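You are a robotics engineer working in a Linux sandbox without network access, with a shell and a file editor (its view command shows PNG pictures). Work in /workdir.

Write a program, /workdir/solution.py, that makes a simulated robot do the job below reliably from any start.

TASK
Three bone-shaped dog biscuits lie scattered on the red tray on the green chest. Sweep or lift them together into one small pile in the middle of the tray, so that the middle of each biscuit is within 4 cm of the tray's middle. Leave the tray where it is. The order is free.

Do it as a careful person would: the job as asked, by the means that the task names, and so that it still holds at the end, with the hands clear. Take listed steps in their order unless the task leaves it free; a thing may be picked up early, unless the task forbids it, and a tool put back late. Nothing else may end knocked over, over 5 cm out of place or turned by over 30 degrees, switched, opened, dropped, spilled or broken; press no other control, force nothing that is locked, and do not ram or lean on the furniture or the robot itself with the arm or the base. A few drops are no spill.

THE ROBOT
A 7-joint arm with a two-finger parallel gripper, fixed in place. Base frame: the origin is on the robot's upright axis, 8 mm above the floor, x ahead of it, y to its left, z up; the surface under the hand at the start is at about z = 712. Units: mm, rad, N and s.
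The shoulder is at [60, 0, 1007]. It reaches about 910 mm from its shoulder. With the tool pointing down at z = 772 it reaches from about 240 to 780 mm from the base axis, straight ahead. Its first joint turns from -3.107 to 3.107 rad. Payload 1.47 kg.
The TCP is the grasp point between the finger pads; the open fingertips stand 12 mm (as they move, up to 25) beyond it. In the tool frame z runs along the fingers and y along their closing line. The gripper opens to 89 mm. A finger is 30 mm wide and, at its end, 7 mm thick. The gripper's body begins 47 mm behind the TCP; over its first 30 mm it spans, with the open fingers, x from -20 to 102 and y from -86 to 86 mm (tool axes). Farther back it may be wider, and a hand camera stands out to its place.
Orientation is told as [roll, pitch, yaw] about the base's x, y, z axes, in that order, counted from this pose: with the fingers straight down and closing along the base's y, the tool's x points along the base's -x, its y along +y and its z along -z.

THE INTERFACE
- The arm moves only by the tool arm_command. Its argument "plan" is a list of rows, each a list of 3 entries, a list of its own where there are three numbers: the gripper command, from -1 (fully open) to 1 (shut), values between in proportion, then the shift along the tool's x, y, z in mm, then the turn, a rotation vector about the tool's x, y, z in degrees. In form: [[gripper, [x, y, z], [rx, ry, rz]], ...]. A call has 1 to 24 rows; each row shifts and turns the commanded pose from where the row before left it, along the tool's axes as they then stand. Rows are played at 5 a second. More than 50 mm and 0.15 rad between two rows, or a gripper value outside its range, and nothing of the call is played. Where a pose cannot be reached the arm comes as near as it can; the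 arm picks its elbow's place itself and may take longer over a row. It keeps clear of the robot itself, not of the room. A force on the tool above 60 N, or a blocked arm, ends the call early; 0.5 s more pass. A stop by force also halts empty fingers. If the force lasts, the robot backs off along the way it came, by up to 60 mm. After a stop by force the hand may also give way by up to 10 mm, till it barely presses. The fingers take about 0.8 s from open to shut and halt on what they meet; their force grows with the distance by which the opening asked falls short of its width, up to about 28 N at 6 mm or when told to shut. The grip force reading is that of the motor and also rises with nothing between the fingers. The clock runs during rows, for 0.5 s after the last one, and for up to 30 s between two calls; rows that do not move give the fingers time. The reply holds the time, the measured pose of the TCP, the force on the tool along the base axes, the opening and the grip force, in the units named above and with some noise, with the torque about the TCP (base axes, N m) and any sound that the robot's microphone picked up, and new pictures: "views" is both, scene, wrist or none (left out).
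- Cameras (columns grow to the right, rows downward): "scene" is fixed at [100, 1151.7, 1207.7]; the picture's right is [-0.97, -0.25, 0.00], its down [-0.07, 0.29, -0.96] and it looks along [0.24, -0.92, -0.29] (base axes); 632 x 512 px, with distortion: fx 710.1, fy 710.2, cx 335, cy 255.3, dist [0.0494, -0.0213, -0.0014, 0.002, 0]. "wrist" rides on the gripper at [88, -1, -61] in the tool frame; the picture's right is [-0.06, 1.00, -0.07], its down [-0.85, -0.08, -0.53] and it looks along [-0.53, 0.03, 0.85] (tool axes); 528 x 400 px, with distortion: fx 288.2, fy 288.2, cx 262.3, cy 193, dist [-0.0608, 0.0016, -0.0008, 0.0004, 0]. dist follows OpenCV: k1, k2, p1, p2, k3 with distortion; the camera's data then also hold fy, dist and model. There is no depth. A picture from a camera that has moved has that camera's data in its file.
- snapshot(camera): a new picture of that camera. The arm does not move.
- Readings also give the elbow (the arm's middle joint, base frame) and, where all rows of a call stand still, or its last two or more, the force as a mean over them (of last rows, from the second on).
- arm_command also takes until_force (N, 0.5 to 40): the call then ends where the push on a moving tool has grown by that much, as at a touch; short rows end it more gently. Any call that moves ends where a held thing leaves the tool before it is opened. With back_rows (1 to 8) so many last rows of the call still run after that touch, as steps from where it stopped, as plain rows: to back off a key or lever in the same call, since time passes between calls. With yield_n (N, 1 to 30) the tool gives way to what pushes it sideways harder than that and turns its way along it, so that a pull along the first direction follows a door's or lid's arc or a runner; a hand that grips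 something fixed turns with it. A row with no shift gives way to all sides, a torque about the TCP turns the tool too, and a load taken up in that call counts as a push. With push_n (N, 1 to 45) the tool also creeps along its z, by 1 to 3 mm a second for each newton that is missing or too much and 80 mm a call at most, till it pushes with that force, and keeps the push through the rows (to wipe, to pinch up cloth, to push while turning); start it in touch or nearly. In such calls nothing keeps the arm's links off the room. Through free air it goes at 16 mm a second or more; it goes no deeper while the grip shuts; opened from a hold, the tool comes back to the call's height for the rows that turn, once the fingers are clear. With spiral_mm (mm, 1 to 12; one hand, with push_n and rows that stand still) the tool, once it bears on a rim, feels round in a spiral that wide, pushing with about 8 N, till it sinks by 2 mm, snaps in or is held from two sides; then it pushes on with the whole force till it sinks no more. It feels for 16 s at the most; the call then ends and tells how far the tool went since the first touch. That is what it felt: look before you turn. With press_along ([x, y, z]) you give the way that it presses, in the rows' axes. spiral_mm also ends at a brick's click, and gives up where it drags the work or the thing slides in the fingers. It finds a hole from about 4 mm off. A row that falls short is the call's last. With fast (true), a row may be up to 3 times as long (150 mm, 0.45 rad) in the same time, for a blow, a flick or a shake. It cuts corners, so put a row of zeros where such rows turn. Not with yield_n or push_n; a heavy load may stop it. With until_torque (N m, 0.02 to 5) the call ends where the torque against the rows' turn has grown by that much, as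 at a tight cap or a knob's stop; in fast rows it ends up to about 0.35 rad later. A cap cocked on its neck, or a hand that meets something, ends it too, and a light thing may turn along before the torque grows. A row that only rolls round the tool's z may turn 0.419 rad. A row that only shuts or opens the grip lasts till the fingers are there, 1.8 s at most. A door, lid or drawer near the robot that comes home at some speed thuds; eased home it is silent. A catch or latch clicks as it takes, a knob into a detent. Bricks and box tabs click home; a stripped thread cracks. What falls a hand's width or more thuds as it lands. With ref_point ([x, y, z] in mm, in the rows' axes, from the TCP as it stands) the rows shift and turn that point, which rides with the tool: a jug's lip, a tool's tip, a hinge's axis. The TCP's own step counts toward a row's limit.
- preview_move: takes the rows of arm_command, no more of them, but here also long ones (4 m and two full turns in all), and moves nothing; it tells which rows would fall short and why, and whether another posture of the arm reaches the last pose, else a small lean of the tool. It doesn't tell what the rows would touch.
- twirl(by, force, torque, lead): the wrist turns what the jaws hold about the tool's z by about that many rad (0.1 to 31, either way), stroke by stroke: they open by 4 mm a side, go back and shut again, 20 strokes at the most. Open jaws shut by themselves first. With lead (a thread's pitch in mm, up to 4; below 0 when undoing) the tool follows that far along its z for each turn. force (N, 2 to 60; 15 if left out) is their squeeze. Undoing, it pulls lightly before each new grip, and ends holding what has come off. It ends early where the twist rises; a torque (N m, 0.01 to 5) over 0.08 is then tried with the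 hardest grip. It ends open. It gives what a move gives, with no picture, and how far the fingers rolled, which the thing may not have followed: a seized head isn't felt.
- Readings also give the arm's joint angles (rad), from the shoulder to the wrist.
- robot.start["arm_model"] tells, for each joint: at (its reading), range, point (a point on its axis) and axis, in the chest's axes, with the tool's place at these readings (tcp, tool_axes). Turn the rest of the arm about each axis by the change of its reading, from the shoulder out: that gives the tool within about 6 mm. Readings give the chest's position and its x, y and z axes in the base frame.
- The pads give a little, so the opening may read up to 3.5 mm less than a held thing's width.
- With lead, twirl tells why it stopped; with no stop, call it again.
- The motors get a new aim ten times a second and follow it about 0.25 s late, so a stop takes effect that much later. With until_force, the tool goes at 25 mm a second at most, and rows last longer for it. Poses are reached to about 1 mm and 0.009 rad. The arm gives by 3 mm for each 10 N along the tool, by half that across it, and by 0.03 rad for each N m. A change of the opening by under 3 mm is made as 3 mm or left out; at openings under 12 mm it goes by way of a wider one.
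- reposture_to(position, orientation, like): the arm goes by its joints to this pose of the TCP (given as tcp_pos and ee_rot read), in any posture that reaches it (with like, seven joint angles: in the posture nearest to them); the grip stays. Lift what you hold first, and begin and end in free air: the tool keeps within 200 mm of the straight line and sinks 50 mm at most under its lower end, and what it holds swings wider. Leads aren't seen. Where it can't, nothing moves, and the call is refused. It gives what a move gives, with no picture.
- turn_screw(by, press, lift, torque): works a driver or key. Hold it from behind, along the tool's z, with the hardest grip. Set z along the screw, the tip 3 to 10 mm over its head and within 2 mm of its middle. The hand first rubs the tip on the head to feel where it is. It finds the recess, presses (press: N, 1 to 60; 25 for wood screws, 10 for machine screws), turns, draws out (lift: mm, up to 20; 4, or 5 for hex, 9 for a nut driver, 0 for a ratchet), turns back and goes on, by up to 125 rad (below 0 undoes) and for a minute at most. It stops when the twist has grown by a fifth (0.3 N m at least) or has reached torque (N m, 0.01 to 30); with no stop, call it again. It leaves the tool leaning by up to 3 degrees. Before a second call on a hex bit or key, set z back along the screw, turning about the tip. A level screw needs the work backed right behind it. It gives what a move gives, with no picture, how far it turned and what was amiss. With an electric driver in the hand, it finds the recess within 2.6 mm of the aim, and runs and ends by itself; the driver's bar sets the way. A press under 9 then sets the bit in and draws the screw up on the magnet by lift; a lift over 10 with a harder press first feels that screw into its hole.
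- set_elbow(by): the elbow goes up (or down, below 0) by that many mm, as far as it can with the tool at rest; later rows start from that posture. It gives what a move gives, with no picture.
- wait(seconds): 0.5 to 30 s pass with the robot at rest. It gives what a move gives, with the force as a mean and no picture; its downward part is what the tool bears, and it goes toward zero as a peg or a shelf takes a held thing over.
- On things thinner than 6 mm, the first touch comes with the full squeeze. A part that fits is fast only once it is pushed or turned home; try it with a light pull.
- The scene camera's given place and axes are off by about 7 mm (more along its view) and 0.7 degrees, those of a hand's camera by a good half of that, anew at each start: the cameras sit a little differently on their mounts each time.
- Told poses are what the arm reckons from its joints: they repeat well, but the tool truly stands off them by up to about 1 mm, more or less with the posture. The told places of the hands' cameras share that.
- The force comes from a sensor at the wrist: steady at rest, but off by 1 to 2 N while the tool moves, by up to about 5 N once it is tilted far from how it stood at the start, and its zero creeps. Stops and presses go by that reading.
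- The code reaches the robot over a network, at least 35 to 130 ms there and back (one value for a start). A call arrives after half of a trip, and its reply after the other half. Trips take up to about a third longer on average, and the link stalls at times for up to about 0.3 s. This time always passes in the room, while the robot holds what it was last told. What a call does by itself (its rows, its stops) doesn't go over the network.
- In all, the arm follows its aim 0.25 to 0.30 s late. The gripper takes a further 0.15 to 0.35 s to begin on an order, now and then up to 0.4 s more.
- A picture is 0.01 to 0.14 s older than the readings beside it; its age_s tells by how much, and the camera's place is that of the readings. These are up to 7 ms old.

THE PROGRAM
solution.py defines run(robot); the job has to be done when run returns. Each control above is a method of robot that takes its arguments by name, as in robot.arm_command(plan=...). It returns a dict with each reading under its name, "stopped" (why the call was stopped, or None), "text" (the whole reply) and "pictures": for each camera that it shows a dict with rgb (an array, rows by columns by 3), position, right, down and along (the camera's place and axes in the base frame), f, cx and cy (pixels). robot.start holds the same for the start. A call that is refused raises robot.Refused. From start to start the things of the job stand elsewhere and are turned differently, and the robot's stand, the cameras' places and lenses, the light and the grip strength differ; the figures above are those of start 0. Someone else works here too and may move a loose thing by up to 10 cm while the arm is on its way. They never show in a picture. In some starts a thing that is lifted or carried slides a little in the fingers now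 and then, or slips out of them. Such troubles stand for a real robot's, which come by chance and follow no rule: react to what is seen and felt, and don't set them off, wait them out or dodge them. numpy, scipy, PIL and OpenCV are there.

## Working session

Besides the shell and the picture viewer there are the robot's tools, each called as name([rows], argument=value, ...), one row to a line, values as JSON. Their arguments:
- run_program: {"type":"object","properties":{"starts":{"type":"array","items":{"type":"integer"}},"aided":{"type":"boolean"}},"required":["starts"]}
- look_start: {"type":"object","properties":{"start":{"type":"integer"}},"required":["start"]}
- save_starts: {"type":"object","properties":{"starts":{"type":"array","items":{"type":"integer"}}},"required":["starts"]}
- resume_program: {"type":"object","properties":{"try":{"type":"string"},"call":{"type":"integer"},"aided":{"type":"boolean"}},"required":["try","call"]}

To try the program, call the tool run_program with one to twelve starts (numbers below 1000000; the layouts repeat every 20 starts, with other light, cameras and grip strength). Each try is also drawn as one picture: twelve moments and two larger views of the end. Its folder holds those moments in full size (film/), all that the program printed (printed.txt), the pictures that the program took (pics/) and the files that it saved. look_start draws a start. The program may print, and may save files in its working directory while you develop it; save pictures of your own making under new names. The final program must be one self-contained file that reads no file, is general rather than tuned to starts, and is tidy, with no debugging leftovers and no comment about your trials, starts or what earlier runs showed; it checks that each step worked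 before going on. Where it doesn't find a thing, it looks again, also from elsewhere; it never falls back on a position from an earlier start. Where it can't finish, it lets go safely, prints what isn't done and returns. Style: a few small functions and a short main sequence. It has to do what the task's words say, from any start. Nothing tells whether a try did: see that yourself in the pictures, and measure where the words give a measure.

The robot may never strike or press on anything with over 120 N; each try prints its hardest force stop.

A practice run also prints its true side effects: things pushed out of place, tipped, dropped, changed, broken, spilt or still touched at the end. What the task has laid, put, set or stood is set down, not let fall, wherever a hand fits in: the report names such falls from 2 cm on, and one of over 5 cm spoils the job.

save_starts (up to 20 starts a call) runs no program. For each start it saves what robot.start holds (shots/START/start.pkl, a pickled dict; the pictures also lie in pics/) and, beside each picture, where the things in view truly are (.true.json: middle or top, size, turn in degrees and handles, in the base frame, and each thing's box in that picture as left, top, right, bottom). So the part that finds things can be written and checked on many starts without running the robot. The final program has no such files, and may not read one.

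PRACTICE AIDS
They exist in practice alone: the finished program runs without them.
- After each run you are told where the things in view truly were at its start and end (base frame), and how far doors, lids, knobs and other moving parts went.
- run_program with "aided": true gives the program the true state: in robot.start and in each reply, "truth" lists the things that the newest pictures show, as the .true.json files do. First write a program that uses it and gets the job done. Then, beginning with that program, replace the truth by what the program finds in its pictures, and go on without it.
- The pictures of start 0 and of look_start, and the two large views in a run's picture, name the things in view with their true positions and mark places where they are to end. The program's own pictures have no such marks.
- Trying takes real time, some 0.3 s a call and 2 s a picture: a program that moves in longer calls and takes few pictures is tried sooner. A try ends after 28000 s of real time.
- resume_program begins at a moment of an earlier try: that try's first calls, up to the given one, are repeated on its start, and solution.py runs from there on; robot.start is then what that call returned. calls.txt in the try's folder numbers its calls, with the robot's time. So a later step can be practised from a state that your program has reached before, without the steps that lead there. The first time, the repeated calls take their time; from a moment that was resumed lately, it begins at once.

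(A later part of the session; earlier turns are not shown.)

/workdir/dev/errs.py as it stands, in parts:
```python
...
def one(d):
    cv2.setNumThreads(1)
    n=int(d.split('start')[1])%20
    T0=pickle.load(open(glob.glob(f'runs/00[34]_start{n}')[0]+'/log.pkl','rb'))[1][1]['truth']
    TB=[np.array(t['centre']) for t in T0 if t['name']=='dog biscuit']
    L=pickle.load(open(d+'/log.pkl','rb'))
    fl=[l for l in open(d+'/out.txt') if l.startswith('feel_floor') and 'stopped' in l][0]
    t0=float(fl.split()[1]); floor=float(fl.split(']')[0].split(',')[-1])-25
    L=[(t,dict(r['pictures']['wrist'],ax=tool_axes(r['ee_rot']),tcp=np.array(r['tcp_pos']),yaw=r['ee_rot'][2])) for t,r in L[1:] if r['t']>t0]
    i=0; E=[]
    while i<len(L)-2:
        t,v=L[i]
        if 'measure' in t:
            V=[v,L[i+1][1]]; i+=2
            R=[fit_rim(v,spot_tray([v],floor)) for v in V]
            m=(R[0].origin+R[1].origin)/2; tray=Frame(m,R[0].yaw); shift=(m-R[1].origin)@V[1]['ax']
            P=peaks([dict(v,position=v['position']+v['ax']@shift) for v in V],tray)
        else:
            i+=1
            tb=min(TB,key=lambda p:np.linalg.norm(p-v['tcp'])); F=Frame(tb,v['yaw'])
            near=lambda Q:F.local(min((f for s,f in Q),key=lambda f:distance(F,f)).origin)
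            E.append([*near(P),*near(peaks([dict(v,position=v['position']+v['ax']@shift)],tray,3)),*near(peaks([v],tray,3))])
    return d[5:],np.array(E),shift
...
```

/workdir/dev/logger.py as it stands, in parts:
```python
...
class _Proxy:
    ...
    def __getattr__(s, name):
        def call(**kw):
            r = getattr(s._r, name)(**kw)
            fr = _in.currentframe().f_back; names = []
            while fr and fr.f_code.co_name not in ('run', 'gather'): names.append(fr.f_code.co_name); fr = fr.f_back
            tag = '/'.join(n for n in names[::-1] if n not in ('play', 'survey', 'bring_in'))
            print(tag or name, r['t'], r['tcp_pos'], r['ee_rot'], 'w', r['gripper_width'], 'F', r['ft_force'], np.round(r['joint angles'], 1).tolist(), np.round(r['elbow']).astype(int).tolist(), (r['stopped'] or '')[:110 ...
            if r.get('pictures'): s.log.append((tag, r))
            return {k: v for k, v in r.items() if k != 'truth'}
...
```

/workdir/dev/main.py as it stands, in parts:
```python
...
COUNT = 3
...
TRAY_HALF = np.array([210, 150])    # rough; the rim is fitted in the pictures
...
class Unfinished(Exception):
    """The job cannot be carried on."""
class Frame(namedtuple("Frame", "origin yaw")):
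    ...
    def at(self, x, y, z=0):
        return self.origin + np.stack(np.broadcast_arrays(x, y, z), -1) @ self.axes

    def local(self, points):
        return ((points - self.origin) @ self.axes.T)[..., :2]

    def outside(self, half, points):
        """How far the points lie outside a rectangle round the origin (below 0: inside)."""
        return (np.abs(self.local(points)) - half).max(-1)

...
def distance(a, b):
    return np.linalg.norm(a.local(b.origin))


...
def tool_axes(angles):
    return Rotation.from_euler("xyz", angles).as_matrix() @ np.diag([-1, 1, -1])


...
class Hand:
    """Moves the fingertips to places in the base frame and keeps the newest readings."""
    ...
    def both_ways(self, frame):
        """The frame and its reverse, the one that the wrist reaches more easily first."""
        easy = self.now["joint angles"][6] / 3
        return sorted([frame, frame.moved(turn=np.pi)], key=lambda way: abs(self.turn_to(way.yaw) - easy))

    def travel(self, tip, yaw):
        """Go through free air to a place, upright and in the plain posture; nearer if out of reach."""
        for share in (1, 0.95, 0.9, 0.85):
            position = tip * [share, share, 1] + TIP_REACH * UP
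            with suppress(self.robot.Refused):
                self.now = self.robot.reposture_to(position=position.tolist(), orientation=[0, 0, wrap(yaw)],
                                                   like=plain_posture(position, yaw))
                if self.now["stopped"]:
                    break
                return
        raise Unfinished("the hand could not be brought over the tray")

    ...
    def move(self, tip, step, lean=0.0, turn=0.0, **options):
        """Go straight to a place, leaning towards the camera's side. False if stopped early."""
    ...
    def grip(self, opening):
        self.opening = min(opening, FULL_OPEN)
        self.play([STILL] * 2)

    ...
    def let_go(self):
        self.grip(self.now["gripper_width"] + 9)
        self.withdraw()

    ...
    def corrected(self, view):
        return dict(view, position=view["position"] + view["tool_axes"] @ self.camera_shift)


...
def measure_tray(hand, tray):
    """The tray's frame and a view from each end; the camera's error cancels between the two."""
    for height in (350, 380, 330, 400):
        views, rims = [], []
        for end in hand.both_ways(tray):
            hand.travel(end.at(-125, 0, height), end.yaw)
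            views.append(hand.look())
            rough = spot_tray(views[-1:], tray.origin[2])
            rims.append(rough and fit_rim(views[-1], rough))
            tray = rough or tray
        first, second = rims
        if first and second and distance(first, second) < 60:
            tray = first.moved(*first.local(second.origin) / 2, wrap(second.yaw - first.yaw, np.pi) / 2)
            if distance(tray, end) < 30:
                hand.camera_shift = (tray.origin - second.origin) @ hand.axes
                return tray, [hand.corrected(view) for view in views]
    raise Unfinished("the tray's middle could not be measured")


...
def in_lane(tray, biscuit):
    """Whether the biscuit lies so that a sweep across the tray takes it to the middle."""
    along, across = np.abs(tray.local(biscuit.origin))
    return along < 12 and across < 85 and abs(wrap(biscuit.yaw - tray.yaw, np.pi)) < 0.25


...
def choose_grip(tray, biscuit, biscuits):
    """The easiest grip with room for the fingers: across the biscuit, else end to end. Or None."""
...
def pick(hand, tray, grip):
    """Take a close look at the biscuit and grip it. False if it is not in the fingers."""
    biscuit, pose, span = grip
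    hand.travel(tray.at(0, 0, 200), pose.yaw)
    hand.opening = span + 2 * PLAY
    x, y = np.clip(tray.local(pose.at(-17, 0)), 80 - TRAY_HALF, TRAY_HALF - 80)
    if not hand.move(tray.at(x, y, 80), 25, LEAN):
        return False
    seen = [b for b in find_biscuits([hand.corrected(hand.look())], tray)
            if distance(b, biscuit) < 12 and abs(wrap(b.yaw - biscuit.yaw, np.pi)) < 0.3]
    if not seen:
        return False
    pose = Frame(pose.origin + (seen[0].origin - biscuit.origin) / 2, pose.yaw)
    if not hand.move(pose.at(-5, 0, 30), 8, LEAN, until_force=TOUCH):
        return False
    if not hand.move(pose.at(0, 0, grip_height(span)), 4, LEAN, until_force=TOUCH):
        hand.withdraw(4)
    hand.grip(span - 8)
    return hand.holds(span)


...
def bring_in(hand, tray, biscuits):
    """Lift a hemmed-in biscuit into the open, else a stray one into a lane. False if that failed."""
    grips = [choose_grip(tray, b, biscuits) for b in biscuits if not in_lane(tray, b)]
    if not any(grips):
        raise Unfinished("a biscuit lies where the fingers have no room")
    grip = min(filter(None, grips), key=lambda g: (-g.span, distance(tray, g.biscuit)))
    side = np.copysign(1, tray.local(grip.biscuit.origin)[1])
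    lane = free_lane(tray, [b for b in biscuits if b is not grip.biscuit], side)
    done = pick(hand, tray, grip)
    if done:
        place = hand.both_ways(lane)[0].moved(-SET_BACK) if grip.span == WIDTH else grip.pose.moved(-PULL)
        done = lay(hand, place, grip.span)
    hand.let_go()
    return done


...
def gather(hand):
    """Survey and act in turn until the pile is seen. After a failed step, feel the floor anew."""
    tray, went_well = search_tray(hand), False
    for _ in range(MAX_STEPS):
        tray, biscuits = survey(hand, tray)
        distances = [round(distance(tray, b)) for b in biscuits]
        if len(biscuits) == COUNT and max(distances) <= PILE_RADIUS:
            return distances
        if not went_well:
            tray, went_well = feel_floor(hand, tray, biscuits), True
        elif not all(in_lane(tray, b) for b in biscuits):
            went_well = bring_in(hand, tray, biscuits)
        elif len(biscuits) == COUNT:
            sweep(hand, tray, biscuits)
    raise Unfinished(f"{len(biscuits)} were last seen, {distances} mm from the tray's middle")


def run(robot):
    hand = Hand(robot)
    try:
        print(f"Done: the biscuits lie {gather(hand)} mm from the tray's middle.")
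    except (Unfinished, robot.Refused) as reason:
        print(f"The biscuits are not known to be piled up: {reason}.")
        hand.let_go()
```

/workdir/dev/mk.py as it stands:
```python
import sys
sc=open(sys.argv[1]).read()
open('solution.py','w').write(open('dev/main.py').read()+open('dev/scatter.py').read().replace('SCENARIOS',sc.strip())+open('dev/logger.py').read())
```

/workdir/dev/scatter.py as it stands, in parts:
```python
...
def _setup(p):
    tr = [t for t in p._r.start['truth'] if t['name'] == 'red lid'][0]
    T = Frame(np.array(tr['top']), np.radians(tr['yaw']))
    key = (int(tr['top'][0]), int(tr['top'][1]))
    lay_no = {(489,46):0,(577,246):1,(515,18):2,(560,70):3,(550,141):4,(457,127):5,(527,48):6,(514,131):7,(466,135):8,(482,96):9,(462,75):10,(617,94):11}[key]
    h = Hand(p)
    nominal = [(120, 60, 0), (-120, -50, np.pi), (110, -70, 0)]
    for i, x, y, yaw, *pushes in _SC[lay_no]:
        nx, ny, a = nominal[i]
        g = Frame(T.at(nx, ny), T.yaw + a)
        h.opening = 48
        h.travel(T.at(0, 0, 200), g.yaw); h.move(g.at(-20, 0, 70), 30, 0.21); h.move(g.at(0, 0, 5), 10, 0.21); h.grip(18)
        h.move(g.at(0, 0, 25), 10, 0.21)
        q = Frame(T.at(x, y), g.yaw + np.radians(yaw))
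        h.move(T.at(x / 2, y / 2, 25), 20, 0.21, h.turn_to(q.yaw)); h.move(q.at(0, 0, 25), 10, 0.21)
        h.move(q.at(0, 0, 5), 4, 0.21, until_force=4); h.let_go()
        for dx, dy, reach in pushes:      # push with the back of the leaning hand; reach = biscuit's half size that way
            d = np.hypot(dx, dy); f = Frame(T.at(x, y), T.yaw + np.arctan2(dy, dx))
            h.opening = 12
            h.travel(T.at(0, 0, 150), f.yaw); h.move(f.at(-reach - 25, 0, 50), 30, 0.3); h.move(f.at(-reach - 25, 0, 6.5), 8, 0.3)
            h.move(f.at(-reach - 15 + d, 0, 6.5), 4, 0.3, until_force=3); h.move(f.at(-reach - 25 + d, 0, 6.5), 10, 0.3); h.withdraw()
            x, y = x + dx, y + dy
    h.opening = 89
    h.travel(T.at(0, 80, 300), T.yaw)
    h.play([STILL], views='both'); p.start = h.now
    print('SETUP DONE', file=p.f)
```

```bash
cd /workdir; python - <<'E'
s=open('dev/main.py').read()
a="if distance(b, biscuit) < 12 and abs"
assert a in s
s=s.replace(a,"if biscuit.outside((20, 9), b.origin) < 0 and abs")
open('dev/main.py','w').write(s)
s=open('dev/logger.py').read()
s=s.replace("""            r = getattr(s._r, name)(**kw)
""","").replace("""            print(tag or name""","""            if '_hook' in globals() and '_hook' not in tag and '_setup' not in tag: _hook(s, tag, kw)
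            r = s.last = getattr(s._r, name)(**kw)
            print(tag or name""")
open('dev/logger.py','w').write(s)
s=open('dev/scatter.py').read()
s=s.replace("    h = Hand(p)\n","    h = Hand(p); p.no, p.T, p.seen = lay_no, T, {}\n    if lay_no == 3: p.start = dict(p.start, pictures={k: dict(v, rgb=v['rgb'] * 0) for k, v in p.start['pictures'].items()})\n    if lay_no not in _SC: return\n")
s+='''

def _relocate(p, a, b):
    h = Hand(p); h.now = p.last; tip, (_, pitch, yaw), w, T = h.tip, h.now['ee_rot'], h.now['gripper_width'], p.T
    h.opening = 48
    h.move(T.at(*a, 60), 30, 0.21); h.move(T.at(*a, 5), 10, 0.21); h.grip(18); h.move(T.at(*a, 25), 10, 0.21)
    h.move(T.at(*b, 25), 20, 0.21); h.move(T.at(*b, 5), 3, 0.21, until_force=4); h.let_go()
    h.opening = w; h.move(tip, 30, -pitch)

def _hook(p, tag, kw):
    n = p.seen[tag] = p.seen.get(tag, 0) + 1
    if p.no == 1 and tag == 'lay/move' and n in (2, 7):       # drop it half way
        k = len(kw['plan']) // 2
        p._r.arm_command(plan=kw['plan'][:k]); p._r.arm_command(plan=[[0.2, [0, 0, 0], [0, 0, 0]]] * 2)
        kw['plan'] = kw['plan'][k:]
    if p.no == 4 and tag == 'pick/move' and n == 1: _relocate(p, (-120, -50) if p.last['ee_rot'][2] < 0 else (110, -70), (-60, 20))
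    if p.no == 7 and tag == 'pick/move' and n == 2: _relocate(p, (-120, -50) if p.last['ee_rot'][2] < 0 else (110, -70), (-125, -25) if p.last['ee_rot'][2] < 0 else (105, -45))
    if p.no == 2 and tag == 'sweep/move' and n == 2: _relocate(p, (0, 48), (20, 84))
    if p.no == 3 and tag == 'measure_tray/travel' and n in (1, 2, 6): raise p.Refused('test')
'''
open('dev/scatter.py','w').write(s)
E
echo "{11:[(1,-60,-100,0,(0,-30,13)),(2,60,-95,-60)], 10:[(0,160,112,0)]}" > dev/sc2.txt; python dev/mk.py dev/sc2.txt
```

```text
(no output)
```

run_program(starts=[1,2,3,4,7,10,11], aided=true)

```text
start 1: the program ran to its end; ended at 251 s after 121 calls; force stops 0; side effects: none; picture: runs/012_start1/film.png
truly, at the start (base frame, mm): dog biscuit middle [453.0, 299.0, 722.0], turned 130.0 degrees; red lid top [577.0, 246.0, 716.0], turned 130.0 degrees; dog biscuit middle [692.0, 187.0, 722.0], turned 130.0 degrees; dog biscuit middle [559.0, 375.0, 722.0], turned 130.0 degrees; red box lid middle [577.0, 246.0, 736.0], turned 130.0 degrees
truly, at the end (base frame, mm): dog biscuit middle [562.0, 228.0, 722.0], turned 130.0 degrees; red lid top [579.0, 247.0, 716.0], turned 130.0 degrees; dog biscuit middle [579.0, 249.0, 722.0], turned 130.0 degrees; dog biscuit middle [604.0, 259.0, 722.0], turned 130.0 degrees; red box lid middle [579.0, 247.0, 736.0], turned 130.0 degrees
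truly, parts that move: shoe polisher brush turns from 0 (shut) to 360 (open) degrees: -0 at the start, -0 to -0 on the way, 0 at the end; shoe polisher power switch turns from -7 (shut) to 7 (open) degrees: -7 at the start, -7 to -7 on the way, -7 at the end
Done: the biscuits lie [27, 29, 0] mm from the tray's middle.

start 2: the program ran to its end; ended at 210 s after 110 calls; force stops 0; side effects: none; picture: runs/012_start2/film.png
truly, at the start (base frame, mm): dog biscuit middle [499.0, 152.0, 734.0], turned 70.0 degrees; red lid top [515.0, 18.0, 728.0], turned 70.0 degrees; dog biscuit middle [521.0, -112.0, 734.0], turned 70.0 degrees; dog biscuit middle [618.0, 98.0, 734.0], turned 70.0 degrees; red box lid middle [515.0, 18.0, 748.0], turned 70.0 degrees; shoe polisher brush middle [645.0, 288.0, 823.0], turned to 0.0 degrees (shut 0.0, open 360.0)
truly, at the end (base frame, mm): dog biscuit middle [491.0, 23.0, 734.0], turned 70.0 degrees; red lid top [516.0, 18.0, 728.0], turned 70.0 degrees; dog biscuit middle [517.0, 17.0, 734.0], turned 70.0 degrees; dog biscuit middle [541.0, 7.0, 734.0], turned 70.0 degrees; red box lid middle [516.0, 18.0, 748.0], turned 70.0 degrees
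truly, parts that move: shoe polisher brush turns from 0 (shut) to 360 (open) degrees: 0 at the start, 0 to 0 on the way, 0 at the end; shoe polisher power switch turns from -7 (shut) to 7 (open) degrees: -7 at the start, -7 to -7 on the way, -7 at the end; shoe chest top drawer slides from 0 (shut) to 320 (open) mm: 0 at the start, 0 to 0 on the way, 0 at the end
Done: the biscuits lie [27, 25, 3] mm from the tray's middle.

start 3: the program ran to its end; ended at 159 s after 75 calls; force stops 0; side effects: none; picture: runs/012_start3/film.png
truly, at the start (base frame, mm): dog biscuit middle [508.0, 193.0, 724.0], turned 86.0 degrees; red lid top [560.0, 70.0, 718.0], turned 86.0 degrees; dog biscuit middle [603.0, -53.0, 724.0], turned 86.0 degrees; dog biscuit middle [637.0, 175.0, 724.0], turned 86.0 degrees; red box lid middle [560.0, 70.0, 738.0], turned 86.0 degrees
truly, at the end (base frame, mm): dog biscuit middle [535.0, 69.0, 724.0], turned 86.0 degrees; red lid top [560.0, 70.0, 718.0], turned 86.0 degrees; dog biscuit middle [561.0, 69.0, 724.0], turned 86.0 degrees; dog biscuit middle [587.0, 65.0, 724.0], turned 86.0 degrees; red box lid middle [560.0, 70.0, 738.0], turned 86.0 degrees
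truly, parts that move: shoe polisher brush turns from 0 (shut) to 360 (open) degrees: 0 at the start, 0 to 0 on the way, 0 at the end; shoe polisher power switch turns from -7 (shut) to 7 (open) degrees: -7 at the start, -7 to -7 on the way, -7 at the end; shoe chest top drawer slides from 0 (shut) to 320 (open) mm: 0 at the start, 0 to 0 on the way, 0 at the end
Done: the biscuits lie [26, 26, 4] mm from the tray's middle.

start 4: the program ran to its end; ended at 198 s after 99 calls; force stops 0; side effects: none; picture: runs/012_start4/film.png
truly, at the start (base frame, mm): dog biscuit middle [488.0, 260.0, 734.0], turned 91.0 degrees; red lid top [550.0, 141.0, 728.0], turned 91.0 degrees; dog biscuit middle [601.0, 21.0, 734.0], turned 91.0 degrees; dog biscuit middle [618.0, 251.0, 734.0], turned 91.0 degrees; red box lid middle [550.0, 141.0, 748.0], turned 91.0 degrees; shoe polisher brush middle [627.0, 357.0, 823.0], turned to -0.0 degrees (shut 0.0, open 360.0)
truly, at the end (base frame, mm): dog biscuit middle [526.0, 137.0, 734.0], turned 91.0 degrees; red lid top [550.0, 141.0, 728.0], turned 91.0 degrees; dog biscuit middle [551.0, 143.0, 734.0], turned 91.0 degrees; dog biscuit middle [576.0, 138.0, 734.0], turned 91.0 degrees; red box lid middle [550.0, 141.0, 748.0], turned 91.0 degrees; shoe polisher brush middle [627.0, 357.0, 823.0], turned to 0.0 degrees (shut 0.0, open 360.0)
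truly, parts that move: shoe polisher brush turns from 0 (shut) to 360 (open) degrees: -0 at the start, -0 to -0 on the way, 0 at the end; shoe polisher power switch turns from -7 (shut) to 7 (open) degrees: -7 at the start, -7 to -7 on the way, -7 at the end; shoe chest top drawer slides from 0 (shut) to 320 (open) mm: 0 at the start, 0 to 0 on the way, 0 at the end
Done: the biscuits lie [26, 27, 1] mm from the tray's middle.

start 7: the program ran to its end; ended at 204 s after 102 calls; force stops 0; side effects: none; picture: runs/012_start7/film.png
truly, at the start (base frame, mm): dog biscuit middle [459.0, 253.0, 736.0], turned 87.0 degrees; red lid top [514.0, 131.0, 730.0], turned 87.0 degrees; dog biscuit middle [558.0, 9.0, 736.0], turned 87.0 degrees; dog biscuit middle [589.0, 238.0, 736.0], turned 87.0 degrees; shoe polisher brush middle [604.0, 350.0, 825.0], turned to -0.0 degrees (shut 0.0, open 360.0); polish brush middle [449.0, 494.0, 741.0], turned 115.0 degrees; red box lid middle [514.0, 131.0, 750.0], turned 87.0 degrees; shoe polisher middle [609.0, 475.0, 800.0], turned -93.0 degrees
truly, at the end (base frame, mm): dog biscuit middle [487.0, 130.0, 736.0], turned 87.0 degrees; red lid top [514.0, 131.0, 730.0], turned 87.0 degrees; dog biscuit middle [513.0, 131.0, 736.0], turned 87.0 degrees; dog biscuit middle [539.0, 127.0, 736.0], turned 87.0 degrees; red box lid middle [514.0, 131.0, 750.0], turned 87.0 degrees
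truly, parts that move: shoe polisher brush turns from 0 (shut) to 360 (open) degrees: -0 at the start, -0 to -0 on the way, 0 at the end; shoe polisher power switch turns from -7 (shut) to 7 (open) degrees: -7 at the start, -7 to -7 on the way, -7 at the end; shoe chest top drawer slides from 0 (shut) to 320 (open) mm: 0 at the start, 0 to 0 on the way, 0 at the end
Done: the biscuits lie [29, 25, 2] mm from the tray's middle.

start 10: the program ran to its end; ended at 117 s after 56 calls; force stops 0; side effects: none; picture: runs/012_start10/film.png
truly, at the start (base frame, mm): dog biscuit middle [415.0, 201.0, 729.0], turned 84.0 degrees; red lid top [462.0, 75.0, 723.0], turned 84.0 degrees; dog biscuit middle [499.0, -49.0, 729.0], turned 84.0 degrees; dog biscuit middle [543.0, 177.0, 729.0], turned 84.0 degrees; red box lid middle [462.0, 75.0, 743.0], turned 84.0 degrees; shoe polisher brush middle [608.0, 316.0, 818.0], turned to -0.0 degrees (shut 0.0, open 360.0); shoe polisher middle [621.0, 440.0, 793.0], turned -96.0 degrees
truly, at the end (base frame, mm): dog biscuit middle [367.0, 246.0, 729.0], turned 84.0 degrees; red lid top [462.0, 75.0, 723.0], turned 84.0 degrees; dog biscuit middle [462.0, 76.0, 729.0], turned 83.0 degrees; dog biscuit middle [509.0, 68.0, 729.0], turned 84.0 degrees; shoe polisher brush middle [608.0, 316.0, 818.0], turned to -0.2 degrees (shut 0.0, open 360.0)
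truly, parts that move: shoe polisher brush turns from 0 (shut) to 360 (open) degrees: -0 at the start, -0.2 to -0 on the way, -0.2 at the end; shoe chest top drawer slides from 0 (shut) to 320 (open) mm: 0 at the start, 0 to 0 on the way, 0 at the end; shoe polisher power switch turns from -7 (shut) to 7 (open) degrees: -7 at the start, -7 to -7 on the way, -7 at the end
The biscuits are not known to be piled up: a biscuit lies where the fingers have no room.

start 11: the program ran to its end; ended at 244 s after 116 calls; force stops 0; side effects: none; picture: runs/012_start11/film.png
truly, at the start (base frame, mm): dog biscuit middle [559.0, 215.0, 727.0], turned 89.0 degrees; red lid top [617.0, 94.0, 721.0], turned 89.0 degrees; dog biscuit middle [665.0, -27.0, 727.0], turned 89.0 degrees; dog biscuit middle [688.0, 203.0, 727.0], turned 89.0 degrees; red box lid middle [617.0, 94.0, 741.0], turned 89.0 degrees
truly, at the end (base frame, mm): dog biscuit middle [593.0, 92.0, 727.0], turned 89.0 degrees; red lid top [618.0, 94.0, 721.0], turned 89.0 degrees; dog biscuit middle [619.0, 96.0, 727.0], turned 89.0 degrees; dog biscuit middle [645.0, 90.0, 727.0], turned 89.0 degrees; red box lid middle [618.0, 94.0, 741.0], turned 89.0 degrees
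truly, parts that move: shoe polisher brush turns from 0 (shut) to 360 (open) degrees: -0 at the start, -0 to -0 on the way, 0 at the end; shoe chest top drawer slides from 0 (shut) to 320 (open) mm: 0 at the start, 0 to 0 on the way, 0 at the end; shoe polisher power switch turns from -7 (shut) to 7 (open) degrees: -7 at the start, -7 to -7 on the way, -7 at the end
Done: the biscuits lie [26, 27, 1] mm from the tray's middle.
```

```bash
cd /workdir; python dev/trace.py 012; grep -H stopped runs/012*/out.txt | grep -v -E "feel_floor|lay/move|_setup|_hook" | sed -E 's/F \[[^]]*\]//' | cut -c10-130 | head -20
```

```text
runs/012_start1
   4.2  [(-119, -50, 0), (110, -69, 0), (120, 61, 0)] tray [0, 0]
   27.3 feel_floor [(-120, -51, 0), (110, -70, 0), (120, 60, 0)] tray [0, 0]
   57.6 pick+lay [(-67, -29, -1), (110, -70, 0), (120, 60, 0)] tray [0, 0]
   77.5 feel_floor [(-67, -30, -1), (110, -71, 0), (119, 59, 0)] tray [0, -1]
   107.0 pick+lay [(1, -2, 1), (110, -71, 0), (119, 59, 0)] tray [0, -1]
   136.4 pick+lay [(1, -2, 1), (64, 53, 1), (110, -71, 0)] tray [0, -1]
   156.3 feel_floor [(2, -3, 1), (64, 52, 1), (110, -71, 0)] tray [-1, -2]
   185.5 pick+lay [(-4, 45, 1), (2, -3, 1), (110, -71, 0)] tray [-1, -2]
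   215.8 pick+lay [(-7, -50, 1), (-4, 45, 1), (2, -3, 1)] tray [-1, -2]
   246.1 sweep [(-7, -29, 0), (-4, 23, 0), (1, -3, 0)] tray [-1, -2]
runs/012_start2
   3.2  [(-120, -50, 0), (110, -69, 0), (120, 61, 0)] tray [0, 0]
   21.4 feel_floor [(-120, -50, 0), (110, -69, 0), (121, 60, 0)] tray [0, 0]
   51.8 pick+lay [(0, 0, 0), (110, -69, 0), (121, 60, 0)] tray [0, 0]
   79.3 pick+lay [(-2, -48, 0), (0, 0, 0), (121, 60, 0)] tray [0, 0]
   110.2 pick+lay [(-1, -49, 0), (0, 0, 0), (1, 47, 0)] tray [0, 0]
   149.6 sweep [(-1, -23, 0), (0, 3, 0), (21, 83, 0)] tray [0, -1]
   177.6 pick+lay [(-3, 52, 0), (-1, -23, 0), (0, 3, 0)] tray [0, -1]
   205.0 sweep [(-4, 24, 0), (-1, -28, 0), (0, -2, 0)] tray [0, -1]
runs/012_start3
   10.1 search_tray [(-120, -51, 0), (110, -69, 0), (119, 60, 0)] tray [0, 0]
   30.2 feel_floor [(-120, -51, 0), (110, -69, 0), (119, 60, 0)] tray [0, 0]
   58.8 pick+lay [(0, -1, 0), (110, -69, 0), (119, 60, 0)] tray [0, 0]
   89.8 pick+lay [(-3, -48, 0), (0, -1, 0), (119, 60, 0)] tray [0, 0]
   123.3 pick+lay [(-3, -48, 0), (-2, 48, 0), (0, -1, 0)] tray [0, 0]
   154.7 sweep [(-3, -27, 0), (-3, 25, 0), (-1, -1, 0)] tray [0, 0]
runs/012_start4
   3.6  [(-121, -49, 0), (109, -70, 0), (120, 60, 0)] tray [0, 0]
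   22.9 feel_floor [(-121, -49, 0), (109, -70, 0), (120, 60, 0)] tray [0, 0]
   55.3 pick [(-60, 19, 0), (109, -70, 0), (120, 60, 0)] tray [0, 0]
   74.8 feel_floor [(-60, 19, 0), (109, -70, 0), (120, 60, 0)] tray [0, 0]
   103.9 pick+lay [(2, -1, 0), (109, -70, 0), (120, 60, 0)] tray [0, 0]
   132.0 pick+lay [(-4, -48, 0), (2, -1, 0), (120, 60, 0)] tray [0, 0]
   163.2 pick+lay [(-4, -48, 0), (-4, 47, 0), (2, -1, 0)] tray [0, 0]
   193.8 sweep [(-4, 24, 0), (-3, -26, 0), (2, -1, 0)] tray [0, 0]
runs/012_start7
   3.1  [(-120, -50, 0), (111, -69, 0), (119, 61, 0)] tray [0, 0]
   21.4 feel_floor [(-120, -50, 0), (111, -69, 0), (119, 61, 0)] tray [0, 0]
   58.8 pick [(-125, -26, 0), (111, -69, 0), (119, 61, 0)] tray [0, 0]
   78.9 feel_floor [(-125, -26, 0), (111, -69, 0), (119, 61, 0)] tray [0, 0]
   108.2 pick+lay [(0, 0, 0), (111, -69, 0), (119, 61, 0)] tray [0, 0]
   137.4 pick+lay [(-2, -48, -1), (0, 0, 0), (119, 61, 0)] tray [0, 0]
   169.4 pick+lay [(-3, 48, -1), (-2, -48, -1), (0, 0, 0)] tray [0, 0]
   199.3 sweep [(-3, -25, 0), (-2, 27, 0), (0, 1, 0)] tray [0, 0]
runs/012_start10
   28.9  [(-119, -50, 0), (110, -70, 0), (160, 112, 0)] tray [0, 0]
   48.2 feel_floor [(-119, -50, 0), (110, -70, 0), (160, 112, 0)] tray [0, 0]
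   80.6 pick+lay [(1, 0, -1), (110, -70, 0), (160, 112, 0)] tray [0, 0]
   109.5 pick+lay [(-2, -47, 0), (1, 0, -1), (160, 112, 0)] tray [0, 0]
runs/012_start11
   59.5  [(-59, -130, 0), (61, -95, -60), (120, 60, 0)] tray [0, 0]
   79.3 feel_floor [(-59, -130, 0), (61, -95, -60), (120, 60, 0)] tray [0, -1]
   114.0 pick+lay [(-62, -88, 0), (61, -95, -60), (120, 60, 0)] tray [0, -1]
   146.0 pick+lay [(2, -1, 0), (61, -95, -60), (120, 60, 0)] tray [0, -1]
   175.8 pick+lay [(-4, -48, 0), (2, -1, 0), (120, 60, 0)] tray [0, -1]
   208.1 pick+lay [(-4, -48, 0), (-3, 46, 0), (2, -1, 0)] tray [0, -1]
   239.0 sweep [(-4, -28, 0), (-2, 24, 0), (2, -2, 0)] tray [0, -1]
start2/out.txt:sweep/move 144.7 [436.9, 47.4, 764.6] [0.0, -0.004, -1.922] w 4.9  [0.1, 0.1, -0.0, 2.6, 0.0, 0.4, -1.1] [
start7/out.txt:pick/move 50.3 [560.2, 23.2, 768.0] [0.002, -0.21, -1.628] w 47.7  [0.2, 0.4, -0.1, 2.1, -0.3, 0.7, -1.2] 
```

```bash
cd /workdir; python - <<'E'
s=open('dev/main.py').read()
def rep(a,b):
    global s
    assert s.count(a)==1,a
    s=s.replace(a,b)
rep('''        for end in hand.both_ways(tray):
            hand.travel(end.at(-125, 0, height), end.yaw)
''','''        for way in (0, 1):
            end = hand.both_ways(tray)[way]
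            hand.travel(end.at(-125, 0, height), end.yaw)
''')
rep('''            if distance(tray, end) < 30:
                hand.camera_shift = (tray.origin - second.origin) @ hand.axes
                return tray, [hand.corrected(view) for view in views]
''','''            hand.camera_shift = (tray.origin - second.origin) @ hand.axes
            return tray, [hand.corrected(view) for view in views]
''')
rep('''    grips = [choose_grip(tray, b, biscuits) for b in biscuits if not in_lane(tray, b)]
''','''    inmost_first = sorted(biscuits, key=lambda b: np.linalg.norm(tray.local(b.origin) / TRAY_HALF))
    grips = [choose_grip(tray, b, biscuits) for b in inmost_first if not in_lane(tray, b)]
''')
rep("grip = min(filter(None, grips), key=lambda g: (-g.span, distance(tray, g.biscuit)))","grip = max(filter(None, grips), key=lambda g: g.span)")
rep('''raise Unfinished(f"{len(biscuits)} were last seen, {distances} mm from the tray's middle")''','''raise Unfinished(f"{len(biscuits)} of {COUNT} biscuits were last seen, {distances} mm from the middle")''')
rep('''print(f"The biscuits are not known to be piled up: {reason}.")''','''print(f"Not done, no finished pile was seen: {reason}.")''')
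open('dev/main.py','w').write(s)
import numpy as np
print([np.linalg.norm(np.array(p)/[210,150]) for p in ((120,60),(-120,-50),(110,-70))])
import pickle,glob,sys
sys.path.insert(0,'dev'); from main import tool_axes
C=[]
for d in glob.glob('runs/00[347]_start*'):
    r=pickle.load(open(d+'/log.pkl','rb'))[0][1]; C.append((np.array(r['pictures']['wrist']['position'])-r['tcp_pos'])@tool_axes(r['ee_rot']))
print(np.min(C,0),np.max(C,0))
E
cat dev/main.py dev/logger.py > solution.py; sed -n 1,40p dev/main.py; sed -n '/^def bring_in/,$p' dev/main.py; awk 'length>105' dev/main.py
```

```text
[np.float64(0.6975174637562116), np.float64(0.6615449518785621), np.float64(0.7015370232648722)]
[ 83.7924324   -7.58836897 -67.        ] [ 96.1         4.8       -60.7002338]
"""Gather three dog biscuits into one small pile in the middle of the red tray.

The hand camera surveys the tray from both ends. Each biscuit is lifted into a lane near
the middle, with room for the fingers, and the shut fingers then sweep the three together.
Every step is checked, and the next one chosen, by a fresh survey. Units: mm, rad and N.
"""
from collections import namedtuple
from contextlib import suppress

import cv2
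import numpy as np
from scipy.optimize import least_squares
from scipy.spatial.transform import Rotation

COUNT = 3
PILE_RADIUS = 35                    # the 40 asked for, less a margin for the measurement
MAX_STEPS = 18
FLOOR_HEIGHT = 720                  # rough; the tray's floor is found by touch
TRAY_HALF = np.array([210, 150])    # rough; the rim is fitted in the pictures
CLEAR_HALF = np.array([150, 155])   # beyond this, things beside the tray may be in the way
RIM_HEIGHT, RIM_WALL = 45, 5
LENGTH, WIDTH = 62, 26              # of a biscuit
FULL_OPEN, PUSH_OPEN = 89, 4
TIP_REACH, TIP_THICK = 25, 7        # the shut fingertips: beyond the TCP, and their thickness
FINGER_HALF, FINGER_THICK = 15, 14  # the fingers above their tips
HAND_OUTLINE = [-125, -15, 32, -15], [0, 75, 0, -75]    # x and y, seen from above
PLAY = 11                           # between an open finger and the biscuit
LEAN, SET_BACK = 0.21, 10           # keep the back of the hand off things beside the tray
LIFT = 16                           # just clears a lying biscuit
PULL = 40                           # takes a hemmed-in biscuit into the open
TOUCH = 4
UP = np.array([0.0, 0.0, 1.0])
STILL = [0, 0, 0], [0, 0, 0]

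Grip = namedtuple("Grip", "biscuit pose span")


class Unfinished(Exception):
    """The job cannot be carried on."""

def bring_in(hand, tray, biscuits):
    """Lift a hemmed-in biscuit into the open, else a stray one into a lane. False if that failed."""
    inmost_first = sorted(biscuits, key=lambda b: np.linalg.norm(tray.local(b.origin) / TRAY_HALF))
    grips = [choose_grip(tray, b, biscuits) for b in inmost_first if not in_lane(tray, b)]
    if not any(grips):
        raise Unfinished("a biscuit lies where the fingers have no room")
    grip = max(filter(None, grips), key=lambda g: g.span)
    side = np.copysign(1, tray.local(grip.biscuit.origin)[1])
    lane = free_lane(tray, [b for b in biscuits if b is not grip.biscuit], side)
    done = pick(hand, tray, grip)
    if done:
        place = hand.both_ways(lane)[0].moved(-SET_BACK) if grip.span == WIDTH else grip.pose.moved(-PULL)
        done = lay(hand, place, grip.span)
    hand.let_go()
    return done


def sweep(hand, tray, biscuits):
    """Push the biscuits together from both sides with the backs of the shut fingertips."""
    hand.opening = PUSH_OPEN
    row = hand.both_ways(tray)[0]
    back = (WIDTH + PUSH_OPEN) / 2 + TIP_THICK
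    for side, stop in (1, WIDTH - 4), (-1, WIDTH):
        begin = max(WIDTH, *(side * row.local(b.origin)[1] for b in biscuits)) + back + 15
        if (hand.move(row.at(0, side * min(begin, 85), 60), 40)
                and hand.move(row.at(0, side * begin, 22), 8, until_force=TOUCH)
                and hand.move(row.at(0, side * begin, 5), 4, until_force=TOUCH)):
            hand.move(row.at(0, side * (stop + back), 5), 5, until_force=TOUCH)
            hand.move(hand.tip + side * 5 * row.axes[1], 8)
        hand.withdraw(55)


def gather(hand):
    """Survey and act in turn until the pile is seen. After a failed step, feel the floor anew."""
    tray, went_well = search_tray(hand), False
    for _ in range(MAX_STEPS):
        tray, biscuits = survey(hand, tray)
        distances = [round(distance(tray, b)) for b in biscuits]
        if len(biscuits) == COUNT and max(distances) <= PILE_RADIUS:
            return distances
        if not went_well:
            tray, went_well = feel_floor(hand, tray, biscuits), True
        elif not all(in_lane(tray, b) for b in biscuits):
            went_well = bring_in(hand, tray, biscuits)
        elif len(biscuits) == COUNT:
            sweep(hand, tray, biscuits)
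    raise Unfinished(f"{len(biscuits)} of {COUNT} biscuits were last seen, {distances} mm from the middle")


def run(robot):
    hand = Hand(robot)
    try:
        print(f"Done: the biscuits lie {gather(hand)} mm from the tray's middle.")
    except (Unfinished, robot.Refused) as reason:
        print(f"Not done, no finished pile was seen: {reason}.")
        hand.let_go()
        return sorted([frame, frame.moved(turn=np.pi)], key=lambda way: abs(self.turn_to(way.yaw) - easy))
                self.now = self.robot.reposture_to(position=position.tolist(), orientation=[0, 0, wrap(yaw)],
    places = [tray.moved(x, sign * y) for x in (0, 80, -80) for y in range(0, 79, 6) for sign in (side, -side)]
        place = hand.both_ways(lane)[0].moved(-SET_BACK) if grip.span == WIDTH else grip.pose.moved(-PULL)
    raise Unfinished(f"{len(biscuits)} of {COUNT} biscuits were last seen, {distances} mm from the middle")
```

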